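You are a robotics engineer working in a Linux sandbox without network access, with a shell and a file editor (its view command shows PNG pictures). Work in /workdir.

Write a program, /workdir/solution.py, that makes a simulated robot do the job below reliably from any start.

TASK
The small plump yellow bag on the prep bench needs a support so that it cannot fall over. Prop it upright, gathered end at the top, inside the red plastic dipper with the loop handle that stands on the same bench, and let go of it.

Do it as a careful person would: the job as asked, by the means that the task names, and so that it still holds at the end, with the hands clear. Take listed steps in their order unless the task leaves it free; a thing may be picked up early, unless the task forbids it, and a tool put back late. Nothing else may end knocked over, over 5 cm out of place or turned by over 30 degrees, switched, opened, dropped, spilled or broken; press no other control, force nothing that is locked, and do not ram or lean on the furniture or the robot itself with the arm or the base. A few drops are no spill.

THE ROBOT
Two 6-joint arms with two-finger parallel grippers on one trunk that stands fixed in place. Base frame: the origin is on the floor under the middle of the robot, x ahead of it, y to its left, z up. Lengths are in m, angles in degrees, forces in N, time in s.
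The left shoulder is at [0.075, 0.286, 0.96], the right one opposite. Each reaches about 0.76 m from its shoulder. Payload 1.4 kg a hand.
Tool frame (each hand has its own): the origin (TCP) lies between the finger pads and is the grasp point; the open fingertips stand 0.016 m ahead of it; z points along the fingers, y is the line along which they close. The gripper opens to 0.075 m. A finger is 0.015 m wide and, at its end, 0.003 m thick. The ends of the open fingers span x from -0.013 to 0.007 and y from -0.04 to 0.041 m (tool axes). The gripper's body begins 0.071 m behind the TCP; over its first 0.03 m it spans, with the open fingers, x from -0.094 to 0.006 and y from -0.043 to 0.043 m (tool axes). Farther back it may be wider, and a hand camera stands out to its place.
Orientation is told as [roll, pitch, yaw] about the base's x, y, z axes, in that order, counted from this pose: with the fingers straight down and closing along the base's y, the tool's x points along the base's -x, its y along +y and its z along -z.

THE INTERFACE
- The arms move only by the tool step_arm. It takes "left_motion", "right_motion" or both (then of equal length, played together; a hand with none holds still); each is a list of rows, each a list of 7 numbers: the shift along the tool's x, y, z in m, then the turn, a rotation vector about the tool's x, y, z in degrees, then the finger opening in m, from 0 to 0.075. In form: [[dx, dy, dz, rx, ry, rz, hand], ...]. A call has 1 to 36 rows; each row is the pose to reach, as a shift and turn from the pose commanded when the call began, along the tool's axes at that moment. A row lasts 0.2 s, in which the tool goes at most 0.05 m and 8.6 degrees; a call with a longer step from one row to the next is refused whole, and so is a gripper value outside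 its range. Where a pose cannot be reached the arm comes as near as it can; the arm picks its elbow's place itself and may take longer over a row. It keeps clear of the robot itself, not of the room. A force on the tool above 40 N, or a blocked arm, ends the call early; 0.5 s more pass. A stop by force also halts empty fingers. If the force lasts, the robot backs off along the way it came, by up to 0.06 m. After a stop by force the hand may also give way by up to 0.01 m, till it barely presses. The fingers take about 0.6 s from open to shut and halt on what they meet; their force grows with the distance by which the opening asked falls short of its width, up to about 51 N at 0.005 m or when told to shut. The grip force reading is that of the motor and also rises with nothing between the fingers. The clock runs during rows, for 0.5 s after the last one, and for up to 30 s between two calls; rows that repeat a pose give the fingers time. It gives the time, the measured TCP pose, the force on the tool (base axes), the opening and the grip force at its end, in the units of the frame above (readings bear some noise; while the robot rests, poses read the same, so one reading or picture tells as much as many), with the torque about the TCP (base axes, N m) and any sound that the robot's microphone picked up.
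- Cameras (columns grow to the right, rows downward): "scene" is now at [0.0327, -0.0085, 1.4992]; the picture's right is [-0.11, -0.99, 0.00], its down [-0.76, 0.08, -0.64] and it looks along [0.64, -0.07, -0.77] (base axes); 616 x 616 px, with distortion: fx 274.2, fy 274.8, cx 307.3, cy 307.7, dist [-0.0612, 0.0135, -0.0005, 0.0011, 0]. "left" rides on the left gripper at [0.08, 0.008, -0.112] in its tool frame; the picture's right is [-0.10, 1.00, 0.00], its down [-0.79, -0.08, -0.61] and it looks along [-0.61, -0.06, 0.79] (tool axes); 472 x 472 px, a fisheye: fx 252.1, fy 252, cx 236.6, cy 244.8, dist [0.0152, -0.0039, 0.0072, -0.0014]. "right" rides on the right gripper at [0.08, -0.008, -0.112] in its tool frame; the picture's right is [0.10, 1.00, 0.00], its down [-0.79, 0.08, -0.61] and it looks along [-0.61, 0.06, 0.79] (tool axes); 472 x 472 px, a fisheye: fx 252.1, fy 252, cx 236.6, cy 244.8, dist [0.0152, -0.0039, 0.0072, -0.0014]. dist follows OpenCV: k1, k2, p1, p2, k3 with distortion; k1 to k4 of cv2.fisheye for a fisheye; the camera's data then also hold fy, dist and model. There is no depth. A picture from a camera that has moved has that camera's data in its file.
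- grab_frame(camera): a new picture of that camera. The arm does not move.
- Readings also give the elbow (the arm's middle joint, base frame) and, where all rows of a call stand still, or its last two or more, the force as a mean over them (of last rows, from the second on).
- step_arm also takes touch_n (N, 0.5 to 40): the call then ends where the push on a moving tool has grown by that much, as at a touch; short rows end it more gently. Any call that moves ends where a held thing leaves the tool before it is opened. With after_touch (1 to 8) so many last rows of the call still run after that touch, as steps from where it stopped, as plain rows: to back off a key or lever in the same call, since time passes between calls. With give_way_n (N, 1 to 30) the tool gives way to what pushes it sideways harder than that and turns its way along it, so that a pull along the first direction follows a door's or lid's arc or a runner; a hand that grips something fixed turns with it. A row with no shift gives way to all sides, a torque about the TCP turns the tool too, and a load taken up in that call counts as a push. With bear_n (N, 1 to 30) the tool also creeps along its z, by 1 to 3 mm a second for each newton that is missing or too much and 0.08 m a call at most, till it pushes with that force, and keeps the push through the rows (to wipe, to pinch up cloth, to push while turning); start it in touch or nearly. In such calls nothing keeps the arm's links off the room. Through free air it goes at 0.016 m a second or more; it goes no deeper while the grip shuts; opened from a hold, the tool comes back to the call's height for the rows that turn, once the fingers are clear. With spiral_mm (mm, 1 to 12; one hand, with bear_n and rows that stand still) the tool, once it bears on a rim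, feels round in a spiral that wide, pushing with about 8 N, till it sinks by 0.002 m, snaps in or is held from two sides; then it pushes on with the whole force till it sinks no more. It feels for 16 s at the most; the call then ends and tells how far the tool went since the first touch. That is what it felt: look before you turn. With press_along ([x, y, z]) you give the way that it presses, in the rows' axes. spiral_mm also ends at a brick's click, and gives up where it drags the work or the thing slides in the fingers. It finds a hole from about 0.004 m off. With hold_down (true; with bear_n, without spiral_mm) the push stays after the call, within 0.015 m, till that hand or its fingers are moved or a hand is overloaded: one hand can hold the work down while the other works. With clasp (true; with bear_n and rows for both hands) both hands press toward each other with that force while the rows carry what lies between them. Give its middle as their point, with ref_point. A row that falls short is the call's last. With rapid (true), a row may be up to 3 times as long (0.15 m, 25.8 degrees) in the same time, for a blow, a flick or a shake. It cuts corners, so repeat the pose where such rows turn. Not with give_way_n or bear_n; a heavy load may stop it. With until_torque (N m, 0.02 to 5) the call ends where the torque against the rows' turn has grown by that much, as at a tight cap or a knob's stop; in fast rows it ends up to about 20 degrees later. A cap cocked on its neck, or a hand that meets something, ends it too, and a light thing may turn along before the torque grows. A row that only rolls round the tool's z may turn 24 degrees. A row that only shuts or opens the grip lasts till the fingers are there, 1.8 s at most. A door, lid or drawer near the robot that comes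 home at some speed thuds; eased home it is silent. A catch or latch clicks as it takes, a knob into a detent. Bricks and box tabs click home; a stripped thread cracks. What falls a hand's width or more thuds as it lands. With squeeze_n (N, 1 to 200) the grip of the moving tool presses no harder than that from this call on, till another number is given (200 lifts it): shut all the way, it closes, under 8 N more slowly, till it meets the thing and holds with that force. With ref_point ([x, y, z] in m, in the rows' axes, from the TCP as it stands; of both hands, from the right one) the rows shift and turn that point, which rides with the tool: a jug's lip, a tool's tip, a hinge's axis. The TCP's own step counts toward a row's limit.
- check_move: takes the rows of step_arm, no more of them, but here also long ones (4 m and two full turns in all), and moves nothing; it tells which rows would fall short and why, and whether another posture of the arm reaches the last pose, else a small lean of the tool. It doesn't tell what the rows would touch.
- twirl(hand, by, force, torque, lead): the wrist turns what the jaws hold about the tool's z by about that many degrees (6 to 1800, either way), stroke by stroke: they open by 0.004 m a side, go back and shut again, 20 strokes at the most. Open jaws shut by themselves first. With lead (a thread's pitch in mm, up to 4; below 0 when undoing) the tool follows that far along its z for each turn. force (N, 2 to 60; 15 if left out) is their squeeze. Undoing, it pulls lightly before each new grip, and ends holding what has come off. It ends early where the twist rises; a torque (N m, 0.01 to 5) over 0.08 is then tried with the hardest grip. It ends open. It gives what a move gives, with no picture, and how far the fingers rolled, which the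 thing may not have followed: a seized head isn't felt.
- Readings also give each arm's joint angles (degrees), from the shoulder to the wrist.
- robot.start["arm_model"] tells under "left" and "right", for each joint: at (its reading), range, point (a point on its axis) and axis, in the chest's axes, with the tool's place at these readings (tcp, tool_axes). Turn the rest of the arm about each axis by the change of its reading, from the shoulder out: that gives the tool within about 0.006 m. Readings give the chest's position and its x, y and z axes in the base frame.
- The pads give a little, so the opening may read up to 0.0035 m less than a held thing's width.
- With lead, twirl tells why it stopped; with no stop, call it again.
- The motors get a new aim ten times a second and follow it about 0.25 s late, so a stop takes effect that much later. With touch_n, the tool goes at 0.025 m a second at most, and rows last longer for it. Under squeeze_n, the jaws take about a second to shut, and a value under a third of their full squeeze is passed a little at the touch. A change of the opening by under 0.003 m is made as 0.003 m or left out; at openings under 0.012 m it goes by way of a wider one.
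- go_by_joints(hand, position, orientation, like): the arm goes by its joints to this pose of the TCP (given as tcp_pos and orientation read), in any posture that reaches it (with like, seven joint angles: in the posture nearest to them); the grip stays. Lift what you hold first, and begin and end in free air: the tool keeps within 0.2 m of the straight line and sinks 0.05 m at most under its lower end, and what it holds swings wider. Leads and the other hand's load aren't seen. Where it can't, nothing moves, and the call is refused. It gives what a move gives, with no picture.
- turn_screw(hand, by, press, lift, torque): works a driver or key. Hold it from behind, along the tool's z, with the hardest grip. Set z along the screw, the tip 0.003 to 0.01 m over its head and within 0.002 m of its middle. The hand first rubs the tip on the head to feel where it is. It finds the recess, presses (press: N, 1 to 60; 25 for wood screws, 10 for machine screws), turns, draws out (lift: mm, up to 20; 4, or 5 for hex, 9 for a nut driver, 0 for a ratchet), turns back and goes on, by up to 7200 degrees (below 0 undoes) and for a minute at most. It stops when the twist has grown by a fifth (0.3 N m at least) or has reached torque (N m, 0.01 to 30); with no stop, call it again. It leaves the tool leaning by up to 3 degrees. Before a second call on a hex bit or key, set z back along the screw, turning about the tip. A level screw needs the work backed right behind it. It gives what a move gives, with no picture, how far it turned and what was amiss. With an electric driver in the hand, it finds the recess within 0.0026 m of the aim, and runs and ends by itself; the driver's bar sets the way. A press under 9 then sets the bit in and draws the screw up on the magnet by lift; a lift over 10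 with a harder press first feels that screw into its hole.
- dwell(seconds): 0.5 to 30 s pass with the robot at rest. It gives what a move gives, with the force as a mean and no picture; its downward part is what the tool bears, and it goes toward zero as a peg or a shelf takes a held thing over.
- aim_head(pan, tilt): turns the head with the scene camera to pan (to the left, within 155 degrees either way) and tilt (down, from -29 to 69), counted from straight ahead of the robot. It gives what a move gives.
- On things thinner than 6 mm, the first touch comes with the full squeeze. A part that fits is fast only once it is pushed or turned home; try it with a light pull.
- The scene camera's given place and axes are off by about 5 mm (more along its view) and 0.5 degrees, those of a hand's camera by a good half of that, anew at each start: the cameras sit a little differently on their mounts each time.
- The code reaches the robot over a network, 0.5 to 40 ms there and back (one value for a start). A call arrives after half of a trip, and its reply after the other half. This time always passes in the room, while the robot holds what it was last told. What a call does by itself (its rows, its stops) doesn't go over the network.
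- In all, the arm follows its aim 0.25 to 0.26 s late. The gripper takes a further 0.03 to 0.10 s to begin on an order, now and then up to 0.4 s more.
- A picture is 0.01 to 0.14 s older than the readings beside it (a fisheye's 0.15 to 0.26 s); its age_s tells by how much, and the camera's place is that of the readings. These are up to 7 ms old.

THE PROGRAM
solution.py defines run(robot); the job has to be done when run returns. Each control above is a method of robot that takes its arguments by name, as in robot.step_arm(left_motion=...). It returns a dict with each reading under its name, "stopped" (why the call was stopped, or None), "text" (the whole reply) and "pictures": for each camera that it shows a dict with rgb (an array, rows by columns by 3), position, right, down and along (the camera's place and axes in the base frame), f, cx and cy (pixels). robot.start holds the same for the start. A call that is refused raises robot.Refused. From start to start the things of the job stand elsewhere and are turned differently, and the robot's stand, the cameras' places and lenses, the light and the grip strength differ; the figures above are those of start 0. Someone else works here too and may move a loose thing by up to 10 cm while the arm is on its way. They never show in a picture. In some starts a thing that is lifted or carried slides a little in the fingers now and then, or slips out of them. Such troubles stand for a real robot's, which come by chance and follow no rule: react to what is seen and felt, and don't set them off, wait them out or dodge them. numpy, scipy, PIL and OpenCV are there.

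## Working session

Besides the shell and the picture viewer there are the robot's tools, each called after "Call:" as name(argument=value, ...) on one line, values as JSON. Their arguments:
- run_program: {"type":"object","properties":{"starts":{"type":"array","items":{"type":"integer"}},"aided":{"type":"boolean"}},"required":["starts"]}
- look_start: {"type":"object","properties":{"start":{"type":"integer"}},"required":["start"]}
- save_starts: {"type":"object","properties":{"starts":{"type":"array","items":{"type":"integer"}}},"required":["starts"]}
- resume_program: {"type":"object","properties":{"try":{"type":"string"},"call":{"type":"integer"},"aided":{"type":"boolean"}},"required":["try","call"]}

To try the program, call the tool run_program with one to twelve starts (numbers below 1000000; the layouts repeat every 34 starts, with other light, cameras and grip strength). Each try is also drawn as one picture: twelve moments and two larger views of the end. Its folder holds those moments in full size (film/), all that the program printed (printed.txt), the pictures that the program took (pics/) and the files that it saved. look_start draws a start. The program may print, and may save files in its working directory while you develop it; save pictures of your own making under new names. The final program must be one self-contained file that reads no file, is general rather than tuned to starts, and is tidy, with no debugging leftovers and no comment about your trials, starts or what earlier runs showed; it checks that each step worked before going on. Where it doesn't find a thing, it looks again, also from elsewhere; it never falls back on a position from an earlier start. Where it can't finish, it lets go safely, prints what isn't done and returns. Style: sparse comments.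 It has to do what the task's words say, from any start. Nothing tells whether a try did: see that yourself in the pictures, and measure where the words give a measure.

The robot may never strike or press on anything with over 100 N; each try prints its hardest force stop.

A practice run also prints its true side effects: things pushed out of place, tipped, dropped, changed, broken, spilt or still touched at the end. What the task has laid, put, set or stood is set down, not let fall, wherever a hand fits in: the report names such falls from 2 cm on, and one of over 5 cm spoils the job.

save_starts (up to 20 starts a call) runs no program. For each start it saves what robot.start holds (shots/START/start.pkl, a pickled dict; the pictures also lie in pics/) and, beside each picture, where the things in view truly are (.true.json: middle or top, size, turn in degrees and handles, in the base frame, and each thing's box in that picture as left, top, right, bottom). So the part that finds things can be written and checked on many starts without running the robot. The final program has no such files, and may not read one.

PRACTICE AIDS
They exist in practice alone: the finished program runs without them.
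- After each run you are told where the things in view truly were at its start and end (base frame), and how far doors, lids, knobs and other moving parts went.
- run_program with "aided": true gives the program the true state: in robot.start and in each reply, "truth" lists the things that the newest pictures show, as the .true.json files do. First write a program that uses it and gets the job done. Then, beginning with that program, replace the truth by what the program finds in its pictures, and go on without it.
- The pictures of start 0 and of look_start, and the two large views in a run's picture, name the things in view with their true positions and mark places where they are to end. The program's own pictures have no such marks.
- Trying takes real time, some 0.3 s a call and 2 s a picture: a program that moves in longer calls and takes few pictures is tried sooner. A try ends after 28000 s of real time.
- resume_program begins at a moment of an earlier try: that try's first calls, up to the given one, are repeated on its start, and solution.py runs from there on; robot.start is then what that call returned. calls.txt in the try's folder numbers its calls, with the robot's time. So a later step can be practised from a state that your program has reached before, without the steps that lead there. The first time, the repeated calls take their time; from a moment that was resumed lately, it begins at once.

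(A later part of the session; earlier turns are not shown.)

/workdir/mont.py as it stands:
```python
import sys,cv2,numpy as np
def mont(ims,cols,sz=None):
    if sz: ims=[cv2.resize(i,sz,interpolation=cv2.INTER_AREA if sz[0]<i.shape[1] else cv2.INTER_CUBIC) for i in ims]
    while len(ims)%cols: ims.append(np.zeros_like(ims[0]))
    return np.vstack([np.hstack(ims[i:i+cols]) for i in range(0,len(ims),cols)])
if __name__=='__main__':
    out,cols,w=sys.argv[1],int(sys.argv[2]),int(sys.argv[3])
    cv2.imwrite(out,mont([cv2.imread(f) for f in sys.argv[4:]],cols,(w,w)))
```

View /workdir/v/m2.png

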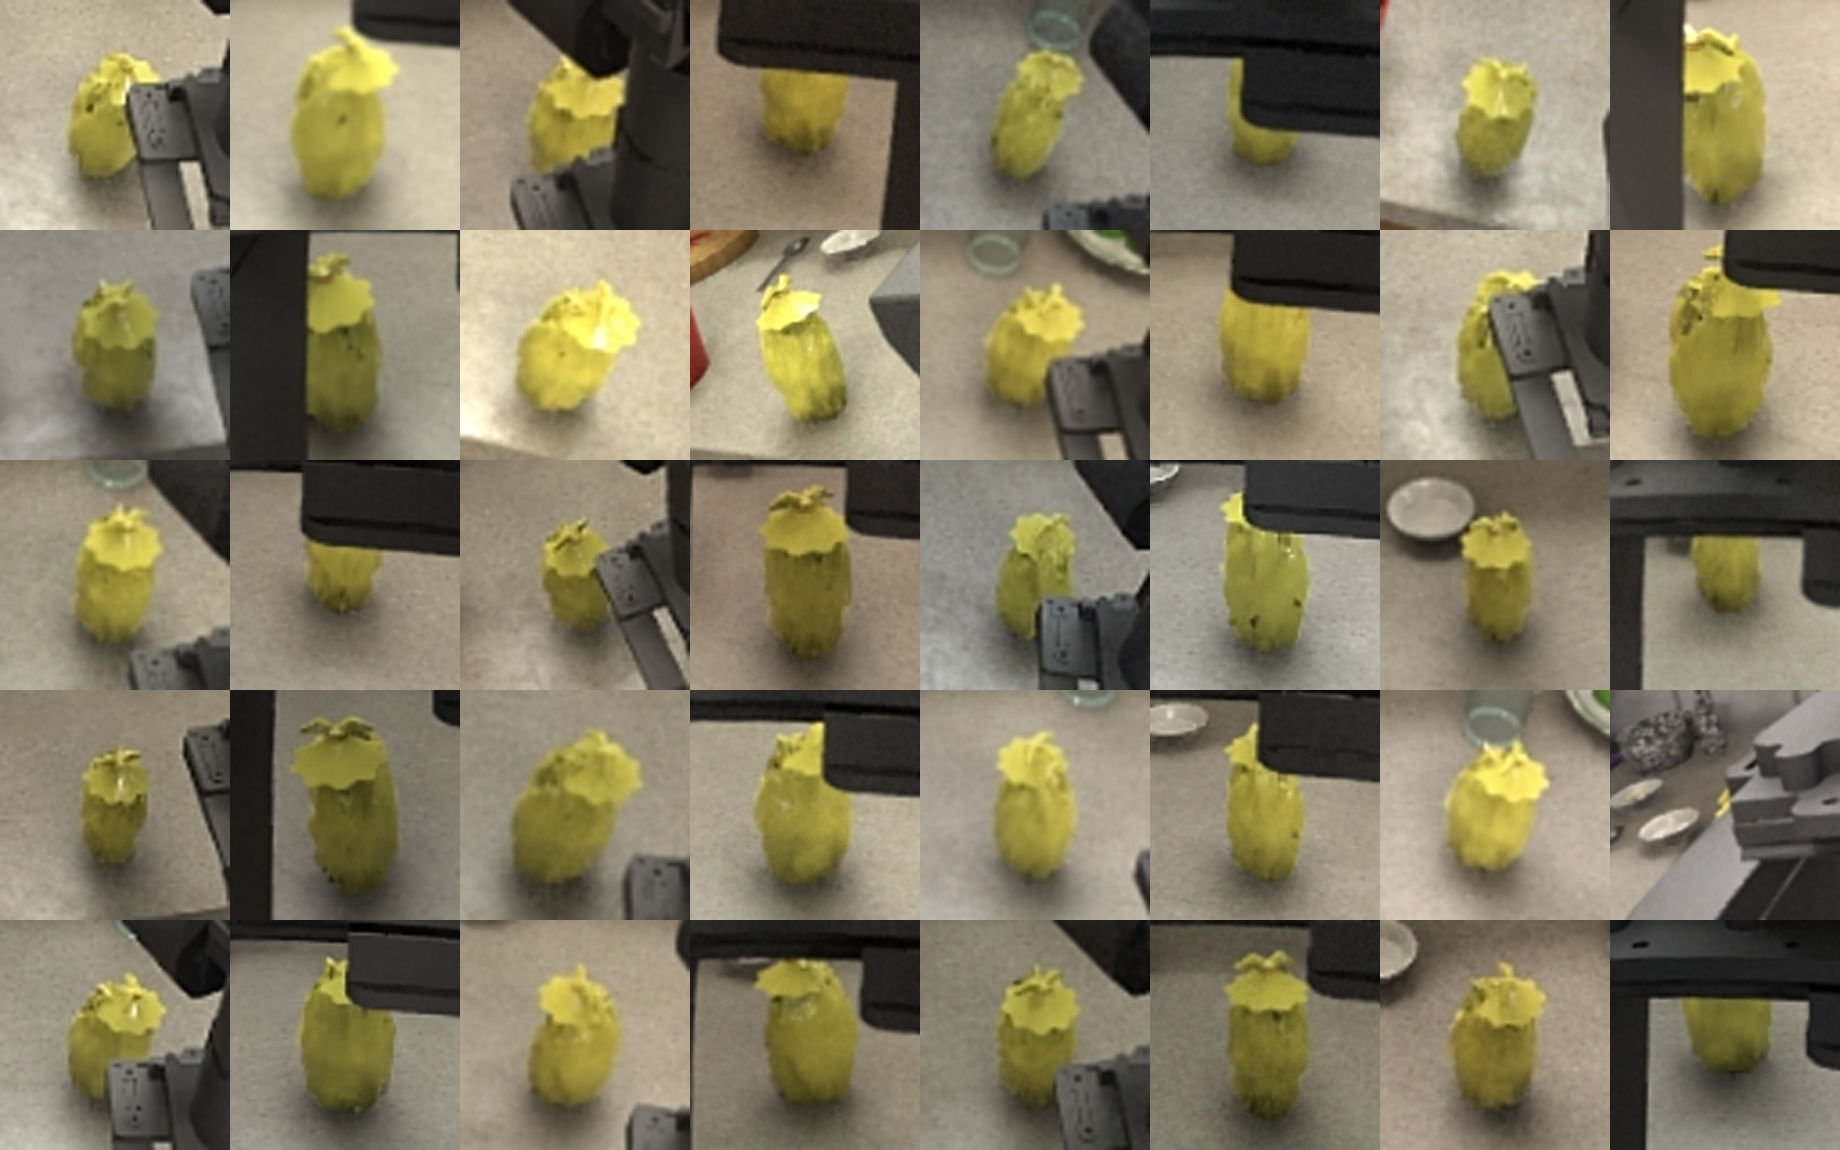

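```bash
cd /workdir; cat > lib.py <<'E'
import numpy as np
import cv2
from scipy.spatial.transform import Rotation as Rot

DOWN = np.diag([-1.0, 1.0, -1.0])
UP = np.array([0.0, 0.0, 1.0])


def rotvec(v):
    return Rot.from_rotvec(v).as_matrix()


def logrot(R):
    return Rot.from_matrix(R).as_rotvec()


def tool_axes(heading, lean, spin=0.0):
    """Fingers leaning from straight down toward a heading, then spun about themselves (degrees)."""
    return (Rot.from_euler('ZY', [heading, -lean], degrees=True).as_matrix() @ DOWN
            @ rotvec([0, 0, np.radians(spin)]))


class Kinematics:
    def __init__(self, model, start):
        C = np.array(start['chest axes'], float).T
        o = np.array(start['chest position'], float)
        self.live = [i for i, (a, b) in enumerate(model['range']) if b > a]
        self.at = np.radians(model['at'])[self.live]
        self.range = np.radians(model['range'])[self.live]
        self.point = (np.array(model['point']) @ C.T + o)[self.live]
        axis = (np.array(model['axis']) @ C.T)[self.live]
        self.axis = axis / np.linalg.norm(axis, axis=1)[:, None]
        self.tcp = C @ model['tcp'] + o
        self.R = Rot.from_matrix(C @ np.array(model['tool_axes']).T).as_matrix()

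    def forward(self, q):
        R, t = np.eye(3), np.zeros(3)
        axes, points = [], []
        for a, p, d in zip(self.axis, self.point, q - self.at):
            axes.append(R @ a)
            points.append(R @ p + t)
            Q = cv2.Rodrigues(a * d)[0]
            t = t + R @ (p - Q @ p)
            R = R @ Q
        return R @ self.tcp + t, R @ self.R, np.array(axes), np.array(points)

    def inverse(self, pos, R, q):
        q = q.copy()
        for _ in range(60):
            p, Q, axes, points = self.forward(q)
            e = np.r_[pos - p, 0.2 * cv2.Rodrigues(R @ Q.T)[0].ravel()]
            if np.linalg.norm(e) < 3e-4:
                return q
            J = np.vstack([np.cross(axes, p - points).T, 0.2 * axes.T])
            dq = J.T @ np.linalg.solve(J @ J.T + 1e-4 * np.eye(6), e)
            q = np.clip(q + dq * min(1, 0.4 / (np.abs(dq).max() + 1e-9)), *self.range.T)
        return None


class Arm:
    def __init__(self, job, side):
        self.job, self.side = job, side
        self.kin = Kinematics(job.robot.start['arm_model'][side], job.robot.start)
        self.grip = 0.075

    def read(self, key):
        return np.array(self.job.state[f'{self.side}_{key}'], float)

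    @property
    def pos(self):
        return self.read('tcp_pos')

    @property
    def R(self):
        return Rot.from_euler('xyz', self.read('orientation'), degrees=True).as_matrix() @ DOWN

    @property
    def q(self):
        return np.radians(self.read('joint angles'))[self.kin.live]

    def rows(self, pos, R, step=0.03, turn=7.0, n=None):
        d = self.R.T @ (np.asarray(pos) - self.pos)
        w = np.degrees(logrot(self.R.T @ R))
        n = n or int(max(1, np.ceil(np.linalg.norm(d) / step), np.ceil(np.linalg.norm(w) / turn)))
        return [[*(d * k / n), *(w * k / n), self.grip] for k in range(1, n + 1)]

    def send(self, rows, **kw):
        rows = [[float(x) for x in r] for r in rows]
        return self.job.note(self.job.robot.step_arm(**{self.side + '_motion': rows}, **kw))

    def move(self, pos, R=None, step=0.03, turn=7.0, **kw):
        R = self.R if R is None else R
        while True:
            rows = self.rows(pos, R, step, turn)
            r = self.send(rows[:36], **kw)
            if len(rows) <= 36 or r['stopped']:
                return r

    def hand(self, w, n=4, **kw):
        self.grip = w
        return self.send([[0] * 6 + [w]] * n, **kw)


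class Job:
    def __init__(self, robot):
        self.robot = robot
        self.state = dict(robot.start)
        self.arms = {s: Arm(self, s) for s in ('left', 'right')}

    def note(self, reply):
        self.state.update(reply)
        return reply

    def picture(self, camera):
        return self.note(self.robot.grab_frame(camera=camera))['pictures'][camera]

    def truth(self, name):
        for t in self.state['truth']:
            if t['name'] == name:
                return t
E
cat > reach.py <<'E'
import pickle
from lib import *
d=pickle.load(open('shots/0/start.pkl','rb'))
k=Kinematics(d['arm_model']['right'],d)
print(k.point[0])
for lean in [0,15,30,40,50,60,70,80,90]:
    out=[]
    for z in [0.86,0.90,0.98,1.02]:
      for spin in [0,90]:
        best=None
        q=k.at
        for r in np.arange(0.3,0.8,0.005):
            s=k.inverse(np.array([0.06+r,-0.3,z]),tool_axes(0,lean,spin),q)
            if s is not None and s[2]<np.radians(160) and s[2]>np.radians(15): best=r;q=s
        out.append((round(float(best),3)))
    print(lean,out,np.degrees(q).round())
E
python3 reach.py
```

```text
[ 0.05988  -0.300124  0.919   ]
0 [0.47, 0.51, 0.45, 0.495, 0.38, 0.425, 0.31, 0.35] [-7. 19. 73. 88. 90. 83.]
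15 [0.535, 0.575, 0.52, 0.565, 0.48, 0.53, 0.445, 0.495] [-6. 45. 35. 86. 89. 85.]
30 [0.6, 0.64, 0.585, 0.63, 0.55, 0.6, 0.525, 0.575] [-5. 52. 28. 71. 87. 86.]
40 [0.64, 0.68, 0.63, 0.67, 0.6, 0.645, 0.575, 0.625] [-5. 57. 24. 59. 87. 86.]
50 [0.68, 0.715, 0.675, 0.71, 0.645, 0.685, 0.625, 0.67] [-5. 61. 23. 46. 86. 87.]
60 [0.715, 0.74, 0.71, 0.735, 0.69, 0.72, 0.67, 0.71] [-4. 68. 18. 35. 86. 88.]
70 [0.745, 0.76, 0.74, 0.76, 0.725, 0.75, 0.71, 0.74] [-4. 72. 19. 20. 86. 89.]
80 [0.765, 0.765, 0.76, 0.77, 0.75, 0.765, 0.74, 0.76] [-4. 75. 21.  4. 86. 89.]
90 [0.77, 0.765, 0.775, 0.77, 0.77, 0.77, 0.765, 0.77] [ -4.  79.  22. -11.  86.  90.]
```

```bash
cd /workdir; cat > x1.py <<'E'

import pickle, time
def run(robot):
    job = Job(robot)
    L, Rr = job.arms['left'], job.arms['right']
    print(robot.start['truth'])
    log = []
    def snap(cam):
        p = job.picture(cam); log.append((cam, p, {k: v for k, v in job.state.items() if k != 'pictures'}))
    r = L.move([0.27, 0.45, 1.02], tool_axes(0, 0))
    print(r['text'], list(r['pictures']), r.keys())
    r = Rr.move([0.27, -0.45, 1.02], tool_axes(0, 0))
    job.note(robot.aim_head(pan=0, tilt=50))
    snap('scene')
    bag = np.array(job.truth('mung bean packet')['centre'])
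    print(job.state['truth'])
    for arm, base in ((Rr, np.array([0.06, -0.3])), (L, np.array([0.06, 0.3]))):
        d = bag[:2] - base
        h = np.degrees(np.arctan2(d[1], d[0]))
        u = np.r_[d / np.linalg.norm(d), 0]
        for lean, spin, off in [(25, 0, 0.03), (25, -50, 0), (25, -100, 0), (25, 50, 0), (25, 100, 0), (45, 0, 0.05)] if arm is Rr else [(40, 0, 0.04), (40, 60, 0.02), (40, -60, 0.02)]:
            tgt = np.r_[bag[:2], 0.965] - u * off
            arm.move(np.r_[arm.pos[:2], 1.0])
            r = arm.move(tgt, tool_axes(h, lean, spin))
            print(lean, spin, (arm.pos - tgt).round(4), np.degrees(logrot(arm.R @ tool_axes(h, lean, spin).T)).round(1), arm.read('wrist_force'), r['stopped'], r['t'])
            snap(arm.side)
            snap('scene')
        arm.move(np.r_[arm.pos[:2], 1.0])
        arm.move([0.27, 0.45 * np.sign(base[1]), 1.02], tool_axes(0, 0))
    pickle.dump(log, open('log.pkl', 'wb'))
E
cat lib.py x1.py > solution.py
```

```text
(no output)
```

Call:
run_program(starts=[3], aided=true)

```text
start 3: the program ran to its end; ended at 54 s after 44 calls; force stops 0; side effects: none; picture: runs/002_start3/film.png
truly, at the start (base frame, m): mung bean packet middle [0.516, -0.061, 0.857], turned 155.0 degrees; water dipper middle [0.599, 0.124, 0.845], turned 89.0 degrees
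truly, at the end (base frame, m): mung bean packet middle [0.516, -0.061, 0.857], turned 155.0 degrees; dipper top [0.599, 0.101, 0.804], turned 89.0 degrees
truly, parts that move: spoon drawer slides from 0 (shut) to 315 (open) mm: 0 at the start, 0 to 0 on the way, 0 at the end
[{'name': 'mung bean packet', 'centre': [0.516, -0.061, 0.857], 'size': [0.07, 0.06, 0.115], 'yaw': 155.0, 'tilt': 0, 'foot_top_z': [0.8, 0.915]}, {'name': 'water dipper', 'centre': [0.599, 0.124, 0.845], 'size': [0.167, 0.12, 0.09], 'yaw': 89.0, 'tilt': 0, 'foot_top_z': [0.8, 0.89]}]
t: 2.8
left_tcp_pos: [0.2665, 0.4497, 1.0198]
left_orientation: [0.6, 0.1, 0.2]
left_wrist_force: [-2.5, -3.4, -3.7]
left_torque: [0.08, -0.01, 0.05]
left_opening: 0.075
left_grasp_force: 0.0
left_joint angles: [-30.5, 4.7, 0.0, 90.7, 84.4, 90.5, -30.4]
left_elbow: [0.096, 0.3209, 1.223]
right_tcp_pos: [0.2915, -0.1608, 1.001]
right_orientation: [0.3, 0.1, 0.0]
right_wrist_force: [0.2, -0.6, 0.5]
right_torque: [0.01, -0.04, -0.02]
right_opening: 0.075
right_grasp_force: 0.1
right_joint angles: [26.7, 8.1, 0.0, 91.2, 80.7, 89.7, 26.7]
right_elbow: [0.1111, -0.274, 1.2209]
left joints allow a turn about the tool's z of: [90.0, -160.0]
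chest position: [0.0, -0.0, 0.96]
chest axes: [[1.0, 0.0, 0.0], [0.0, 1.0, 0.0], [0.0, 0.0, 1.0]]
head pan, tilt: [14.9, 46.9] [] dict_keys(['stopped', 'text', 't', 'left_tcp_pos', 'left_orientation', 'left_wrist_force', 'left_torque', 'left_opening', 'left_grasp_force', 'left_joint angles', 'left_elbow', 'right_tcp_pos', 'right_orientation', 'right_wrist_force', 'right_torque', 'right_opening', 'right_grasp_force', 'right_joint angles', 'right_elbow', "left joints allow a turn about the tool's z of", 'chest position', 'chest axes', 'head pan, tilt', 'truth', 'pictures'])
[{'name': 'mung bean packet', 'centre': [0.516, -0.061, 0.857], 'size': [0.07, 0.06, 0.115], 'yaw': 155.0, 'tilt': 0, 'foot_top_z': [0.8, 0.915]}]
25 0 [-0.0002  0.0015  0.0056] [ 0.5 -0.1  0.2] [-9.  -5.3 -4.1] None 10.8
25 -50 [0.0023 0.     0.0017] [ 0.3 -0.  -0.7] [5.4 3.1 2.9] None 13.8
25 -100 [ 0.0006  0.0003 -0.0097] [-0.7  1.1 -0. ] [5.9 3.5 0.8] None 17.0
25 50 [-0.0013 -0.0002 -0.0002] [-0.8  0.4  0.8] [11.3  5.9  3.5] None 23.0
25 100 [ 0.0005  0.0008 -0.0109] [-0.5  1.3  0.1] [ 2.   0.5 -0.4] None 26.4
45 0 [ 0.0036 -0.0021  0.0026] [-0.2 -0.2 -0.8] [ 0.2 -0.2  0.3] None 31.0
40 0 [ 0.0003 -0.0015  0.0039] [-1.   0.2  0.2] [-8.1  6.2 -4.6] None 40.2
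40 60 [ 0.0014  0.0027 -0.0077] [0.7 0.7 0.1] [-2.1  1.6 -0.5] None 43.6
40 -60 [-0.002  -0.0026 -0.0073] [ 1.1  0.2 -0.7] [ 9.2 -6.2  3. ] None 48.9
```

```bash
cd /workdir; ls runs/002_start3 runs/002_start3/pics | head -80; python3 mont.py v/m1.png 3 600 runs/002_start3/pics/0[0-9][1-9]_{right,left}.png; head -c 1500 runs/002_start3/calls.txt
```

```text
runs/002_start3:
calls.txt
film
film.png
log.pkl
pics
printed.txt
solution.py

runs/002_start3/pics:
000_left.json
000_left.png
000_right.json
000_right.png
000_scene.json
000_scene.png
005_scene.json
005_scene.png
008_right.json
008_right.png
009_scene.json
009_scene.png
012_right.json
012_right.png
013_scene.json
013_scene.png
016_right.json
016_right.png
017_scene.json
017_scene.png
021_right.json
021_right.png
022_scene.json
022_scene.png
025_right.json
025_right.png
026_scene.json
026_scene.png
029_right.json
029_right.png
030_scene.json
030_scene.png
036_left.json
036_left.png
037_scene.json
037_scene.png
040_left.json
040_left.png
041_scene.json
041_scene.png
045_left.json
045_left.png
046_scene.json
046_scene.png
1 2.8 s step_arm
2 5.3 s step_arm
3 6.5 s aim_head
4 6.5 s grab_frame
5 7.3 s step_arm
6 10.8 s step_arm
7 10.9 s grab_frame
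8 10.9 s grab_frame
9 11.7 s step_arm
10 13.8 s step_arm
11 13.9 s grab_frame
12 13.9 s grab_frame
13 14.9 s step_arm
14 17.0 s step_arm
15 17.1 s grab_frame
16 17.1 s grab_frame
17 18.1 s step_arm
18 23.0 s step_arm
19 23.0 s grab_frame
20 23.1 s grab_frame
21 24.1 s step_arm
22 26.4 s step_arm
23 26.4 s grab_frame
24 26.5 s grab_frame
25 27.4 s step_arm
26 31.0 s step_arm
27 31.0 s grab_frame
28 31.1 s grab_frame
29 32.0 s step_arm
30 35.4 s step_arm
31 36.1 s step_arm
32 40.2 s step_arm
33 40.3 s grab_frame
34 40.3 s grab_frame
35 41.3 s step_arm
36 43.6 s step_arm
37 43.7 s grab_frame
38 43.7 s grab_frame
39 44.7 s step_arm
40 48.9 s step_arm
41 48.9 s grab_frame
42 49.0 s grab_frame
43 50.0 s step_arm
44 54.3 s step_arm
```

View /workdir/runs/002_start3/film.png

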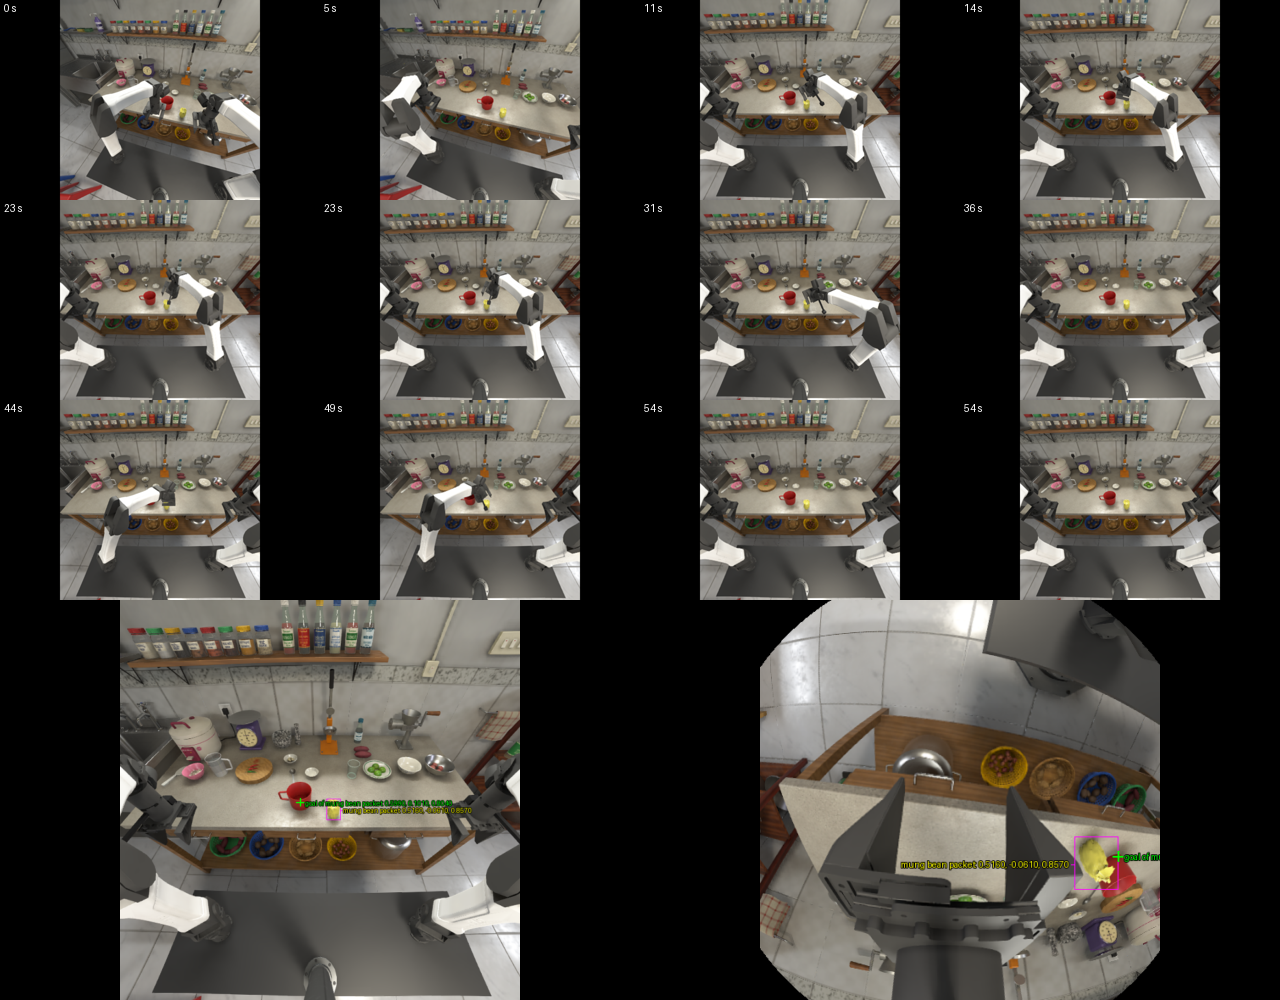

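```bash
cd /workdir; python3 - <<'E'
import pickle,cv2
from mont import mont
log=pickle.load(open('runs/002_start3/log.pkl','rb'))
cv2.imwrite('v/m1.png',mont([p['rgb'][::-1,::-1,::-1].copy() for c,p,s in log if c!='scene'],3,(520,520)))
cv2.imwrite('v/m2.png',mont([p['rgb'][170:370,230:430,::-1].copy() for c,p,s in log if c=='scene'][:10],5,(380,380)))
E
```

```text
(no output)
```

View /workdir/v/m1.png

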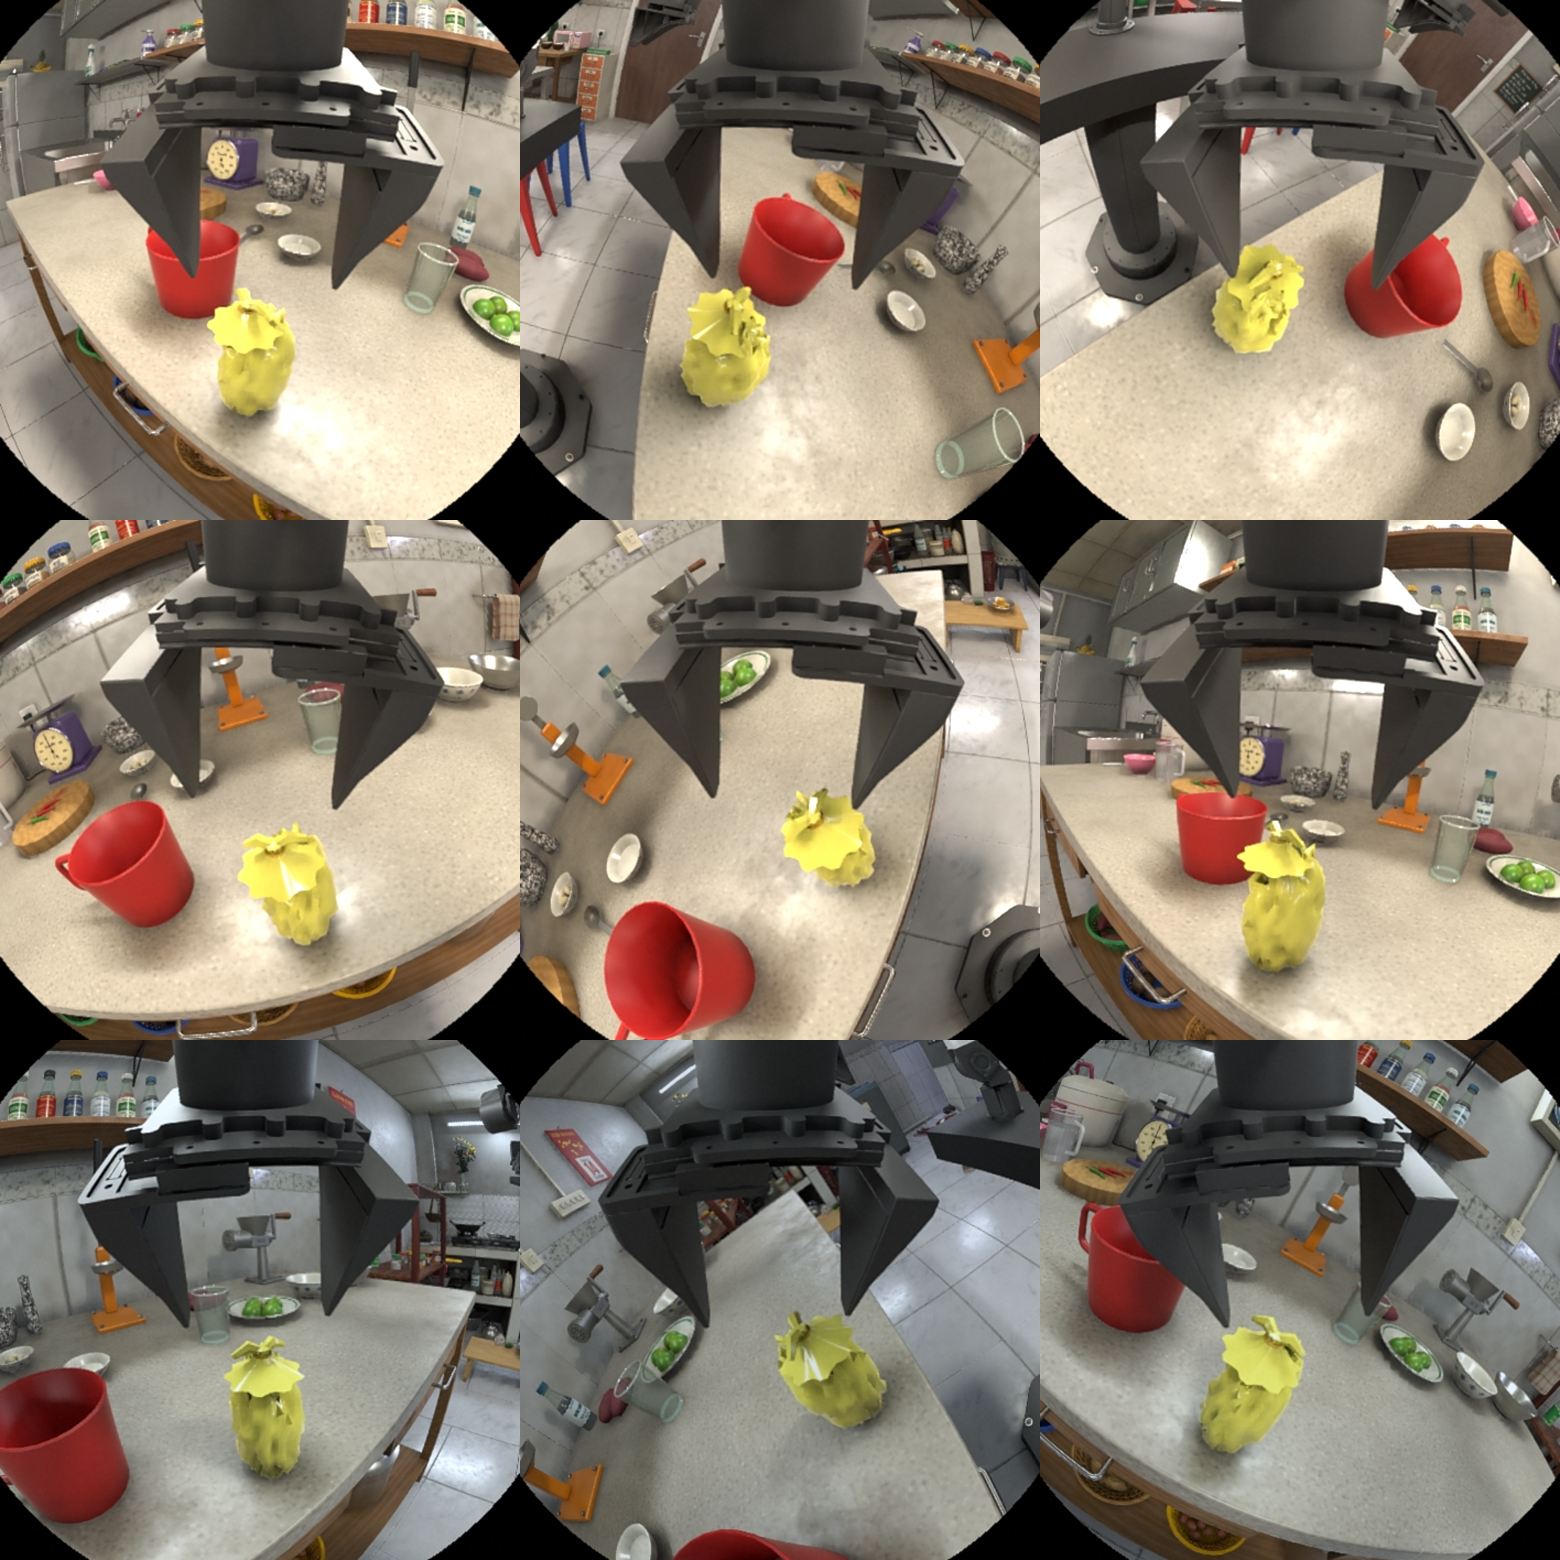

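View /workdir/v/m2.png

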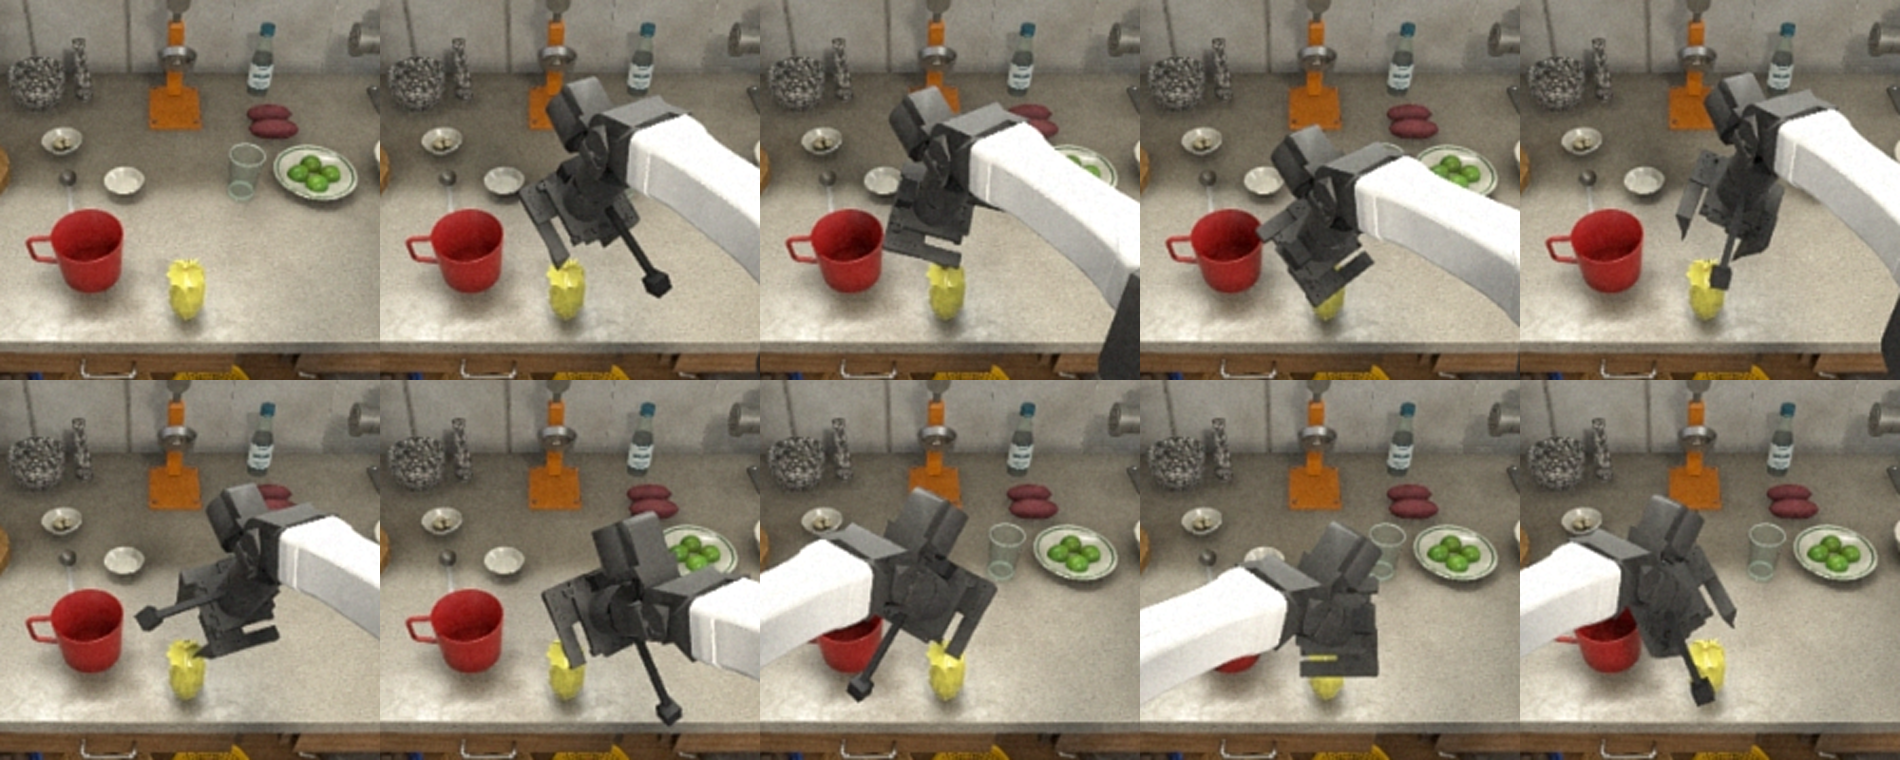

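```bash
cd /workdir; cat > cam.py <<'E'


class Camera:
    def __init__(self, pic):
        self.rgb = np.ascontiguousarray(pic['rgb'])
        self.pos = np.array(pic['position'], float)
        self.R = Rot.from_matrix(np.array([pic['right'], pic['down'], pic['along']], float).T).as_matrix()
        self.f = np.array([pic['f'], pic.get('fy', pic['f'])])
        self.c = np.array([pic['cx'], pic['cy']])
        self.dist = np.array(pic.get('dist', np.zeros(5)), float)
        self.fisheye = pic.get('model') == 'fisheye'

    def project(self, P):
        p = (np.asarray(P, float) - self.pos) @ self.R
        k = self.dist
        if self.fisheye:
            r = np.hypot(p[..., 0], p[..., 1]) + 1e-12
            a = np.arctan2(r, p[..., 2])
            s = a * a
            xy = p[..., :2] * (a * (1 + s * (k[0] + s * (k[1] + s * (k[2] + s * k[3])))) / r)[..., None]
        else:
            x, y = p[..., 0] / p[..., 2], p[..., 1] / p[..., 2]
            s = x * x + y * y
            g = 1 + s * (k[0] + s * (k[1] + s * k[4]))
            xy = np.stack([x * g + 2 * k[2] * x * y + k[3] * (s + 2 * x * x),
                           y * g + 2 * k[3] * x * y + k[2] * (s + 2 * y * y)], -1)
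        return xy * self.f + self.c

    def rays(self, uv):
        uv = np.asarray(uv, float).reshape(-1, 1, 2)
        K = np.array([[self.f[0], 0, self.c[0]], [0, self.f[1], self.c[1]], [0, 0, 1]])
        undistort = cv2.fisheye.undistortPoints if self.fisheye else cv2.undistortPoints
        d = np.c_[undistort(uv, K, self.dist).reshape(-1, 2), np.ones(len(uv))] @ self.R.T
        return d / np.linalg.norm(d, axis=1)[:, None]

    def at_height(self, uv, z):
        d = self.rays(uv)
        return self.pos + d * ((z - self.pos[2]) / d[:, 2])[:, None]
E
cat lib.py cam.py > l2.py
python3 - <<'E'
import pickle,cv2
from l2 import *
from mont import mont
log=pickle.load(open('runs/002_start3/log.pkl','rb'))
ims=[]
a=np.linspace(0,2*np.pi,60)
for c,p,s in log:
    if c=='scene' and ims: continue
    cam=Camera(p); im=cv2.resize(cam.rgb[:,:,::-1],None,fx=2,fy=2)
    def dr(P,col):
        cv2.polylines(im,[((cam.project(P)+.25)*2*16).astype(np.int32)],False,col,1,cv2.LINE_AA,4)
    dr(np.c_[0.599+0.06*np.cos(a),0.101+0.06*np.sin(a),a*0+0.89],(255,255,0))
    dr(np.c_[0.599+0.048*np.cos(a),0.101+0.048*np.sin(a),a*0+0.80],(255,255,0))
    dr(np.c_[a*0+0.516,a*0-0.061,np.linspace(0.8,0.915,60)],(255,0,0))
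    dr(np.c_[0.516+0.03*np.cos(a),-0.061+0.03*np.sin(a),a*0+0.845],(255,0,0))
    if c!='scene':
        R=Rot.from_euler('xyz', s[c+'_orientation'], degrees=True).as_matrix() @ DOWN; t=np.array(s[c+'_tcp_pos'])
        for y in (-0.0375,0.0375): dr(t+np.array([[0,y,0],[0.007,y,0.016],[-0.013,y,0.016],[0,y,0]])@R.T,(0,255,0))
        im=im[::-1,::-1][300:,150:794]
    else: im=cv2.resize(im[500:722,480:702],(644,644))
    ims.append(im.copy())
cv2.imwrite('v/m1.png',mont(ims,5,(390,390)))
E
```

```text
(no output)
```

View /workdir/v/m1.png

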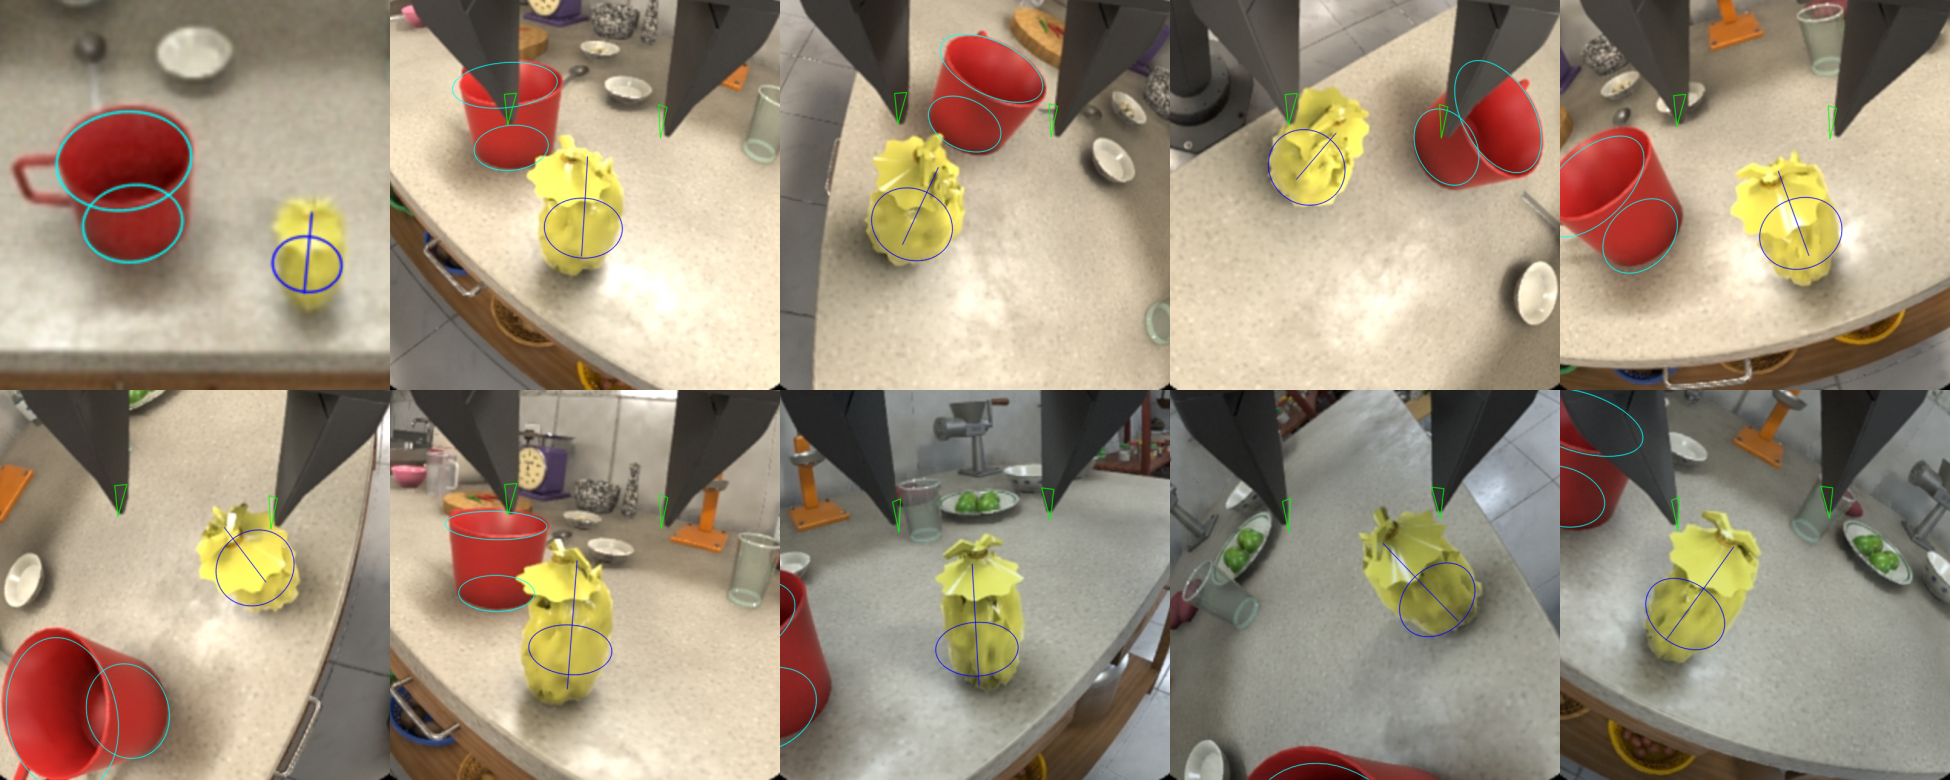

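```bash
cd /workdir; cat > hull.py <<'E'
import pickle,cv2,sys
from l2 import *
from mont import mont
from scipy import ndimage as ndi, optimize as opt
def ymask(rgb):
    f=rgb.astype(float); r,g,b=f[...,0],f[...,1],f[...,2]
    return (np.minimum(r,g)-b)/(np.maximum(r,g)+10)
log=pickle.load(open('runs/002_start3/log.pkl','rb'))
views=[]
O=np.array([0.516,-0.061,0.8]); Ro=rotvec([0,0,np.radians(155)])
for c,p,s in log:
    if c=='scene': continue
    cam=Camera(p); m=ymask(cam.rgb)>0.27
    lab,n=ndi.label(m); u=cam.project(O+[0,0,0.05]).round().astype(int)
    m=ndi.binary_fill_holes(lab==lab[u[1],u[0]])
    sd=ndi.distance_transform_edt(~m)-ndi.distance_transform_edt(m); sd-=0.5*np.sign(sd)
    views.append([cam,m,sd,cam.pos.copy()])
g=np.mgrid[-0.045:0.045:0.0015,-0.04:0.04:0.0015,0.0005:0.125:0.0015]
V=g.reshape(3,-1).T
W=V@Ro.T+O
def sdv(v,P):
    uv=v[0].project(P); return ndi.map_coordinates(v[2],uv.T[::-1],order=1,mode='nearest')
ang=np.linspace(0,2*np.pi,32,endpoint=False); D=np.c_[np.cos(ang),np.sin(ang)]
for it in range(12):
    S=np.array([sdv(v,W) for v in views])
    ins=np.sort(S,0)[-3 if it<6 else -2]<0
    vol=ins.reshape(g.shape[1:]); surf=(vol&~ndi.binary_erosion(vol)).ravel()
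    P=W[surf]; errs=[]
    for v in views:
        pts=np.argwhere(v[1])[:,::-1]; h=(pts@D.T).max(0)+0.5
        def res(d):
            return np.r_[(v[0].project(P+d+v[0].pos-v[3])@D.T).max(0)-h, d*150]
        r=opt.least_squares(res,v[3]-v[0].pos,diff_step=None,x_scale=0.001,loss='soft_l1')
        v[0].pos=v[3]-r.x; errs.append(np.abs(r.fun[:32]).mean())
    print(it,ins.sum(),np.round(errs,1))
print([np.round(v[0].pos-v[3],3) for v in views])
S=np.array([sdv(v,W) for v in views]); ins=np.sort(S,0)[-1]<0.8; vol=ins.reshape(g.shape[1:])
for k in range(0,vol.shape[2],4):
    q=g[:2,:,:,k][:,vol[:,:,k]]
    if q.size: print(round(g[2,0,0,k],4),(q.min(1)*1000).round(),(q.max(1)*1000).round())
np.save('v/hull.npy',V[ins])
ims=[cv2.resize((np.clip(vol.sum(a)*6+60*vol.any(a),0,255)).astype(np.uint8).T[::-1],None,fx=6,fy=6,interpolation=0) for a in (0,1,2)]
ims=[cv2.copyMakeBorder(i,0,510-i.shape[0],0,380-i.shape[1],0) for i in ims]
cv2.imwrite('v/m1.png',np.hstack(ims))
E
time python3 hull.py
```

```text
0 94538 [1.  2.2 3.  1.8 1.6 1.6 3.2 4.5 1.8]
1 102883 [0.8 2.6 3.4 1.7 1.5 1.2 2.6 3.6 2.1]
2 108846 [0.9 2.4 3.2 1.5 1.7 1.2 2.6 3.8 1.9]
3 114229 [0.8 2.3 3.1 1.6 1.7 1.3 2.6 3.8 1.9]
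4 118490 [0.9 2.2 3.  1.6 1.6 1.4 2.5 3.7 1.9]
5 122447 [1.  2.1 3.1 1.6 1.5 1.5 2.5 3.6 1.8]
6 110133 [0.3 1.2 1.6 1.  0.7 0.9 1.  1.5 1.3]
7 106167 [0.3 1.  1.5 1.  0.5 0.8 0.7 1.2 1.3]
8 103191 [0.4 0.9 1.4 0.9 0.5 0.8 0.7 1.3 1.3]
9 100311 [0.3 0.8 1.4 1.  0.4 0.7 0.6 1.2 1.2]
10 98180 [0.4 0.9 1.4 0.9 0.4 0.8 0.7 1.2 1.2]
11 95841 [0.4 0.8 1.3 0.9 0.4 0.8 0.6 1.3 1.2]
[array([-0.002, -0.007, -0.   ]), array([-0.   , -0.009,  0.005]), array([ 0.003, -0.011,  0.009]), array([-0.002, -0.003, -0.002]), array([ 0.001, -0.002, -0.002]), array([-0.002, -0.007, -0.002]), array([-0.009,  0.011, -0.006]), array([-0.003,  0.014,  0.   ]), array([-0.006, -0.002, -0.005])]
0.0005 [-34. -22.] [24. 23.]
0.0065 [-36. -22.] [27. 28.]
0.0125 [-36. -24.] [30. 31.]
0.0185 [-38. -24.] [33. 31.]
0.0245 [-38. -25.] [33. 31.]
0.0305 [-38. -25.] [33. 32.]
0.0365 [-39. -27.] [33. 32.]
0.0425 [-39. -27.] [33. 32.]
0.0485 [-39. -25.] [33. 32.]
0.0545 [-39. -25.] [33. 32.]
0.0605 [-38. -27.] [32. 32.]
0.0665 [-36. -27.] [32. 32.]
0.0725 [-34. -28.] [32. 31.]
0.0785 [-33. -28.] [30. 31.]
0.0845 [-30. -27.] [30. 29.]
0.0905 [-26. -27.] [30. 28.]
0.0965 [-24. -28.] [34. 28.]
0.1025 [-22. -22.] [33. 23.]
0.1085 [-13. -20.] [32. 17.]
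0.1145 [ -6. -20.] [26. 19.]
0.1205 [  0. -14.] [15. 14.]
real	0m5.830s
user	0m11.075s
sys	0m0.223s
```

View /workdir/v/m1.png

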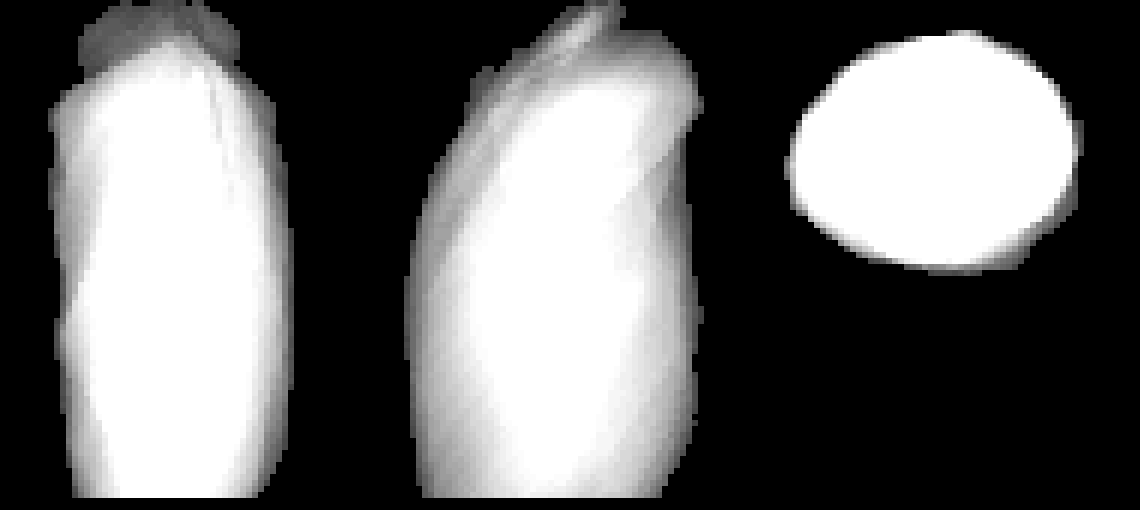

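```bash
cd /workdir; cat > x2.py <<'E'

import pickle, time
def run(robot):
    job = Job(robot)
    L, Rr = job.arms['left'], job.arms['right']
    log = []
    def snap(cam):
        p = job.picture(cam); log.append((cam, p, {k: v for k, v in job.state.items() if k != 'pictures'}))
    a = L.rows([0.27, 0.45, 1.03], tool_axes(0, 0), n=12); b = Rr.rows([0.27, -0.45, 1.03], tool_axes(0, 0), n=12)
    job.note(robot.step_arm(left_motion=[[float(x) for x in r] for r in a], right_motion=[[float(x) for x in r] for r in b]))
    job.note(robot.aim_head(pan=0, tilt=50))
    snap('scene')
    for arm, base in ((Rr, np.array([0.06, -0.3])), (L, np.array([0.06, 0.3]))):
        bag = np.array(job.truth('mung bean packet')['centre'])
        d = bag[:2] - base
        h = np.degrees(np.arctan2(d[1], d[0]))
        todo = [(0, 50, 0.07, 0.96), (35, 60, 0.08, 0.93), (35, 60, 0.07, 0.885), (0, 60, 0.07, 0.885), (-35, 60, 0.07, 0.90), (0, 50, 0.07, 0.96)] if arm is Rr else [(0, 60, 0.09, 0.98), (25, 60, 0.08, 0.97), (25, 60, 0.08, 0.99)]
        for i, (dh, lean, off, z) in enumerate(todo):
            u = np.array([np.cos(np.radians(h + dh)), np.sin(np.radians(h + dh)), 0])
            tgt = np.r_[bag[:2], z] - u * off
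            R = tool_axes(h + dh, lean)
            if arm.kin.inverse(tgt, R, arm.q) is None:
                print('no', arm.side, dh); continue
            r = arm.move(tgt, R)
            print(arm.side, dh, lean, (arm.pos - tgt).round(4), np.degrees(logrot(arm.R @ R.T)).round(1), arm.read('wrist_force'), r['stopped'], r['t'])
            if i < len(todo) - 1: snap(arm.side)
        arm.move([0.3, 0.45 * np.sign(base[1]), 1.03], tool_axes(0, 20))
    snap('scene')
    pickle.dump(log, open('log.pkl', 'wb'))
E
cat lib.py x2.py > solution.py; sed -i 's/^def run(robot):/def run(robot):/' solution.py
```

```text
(no output)
```

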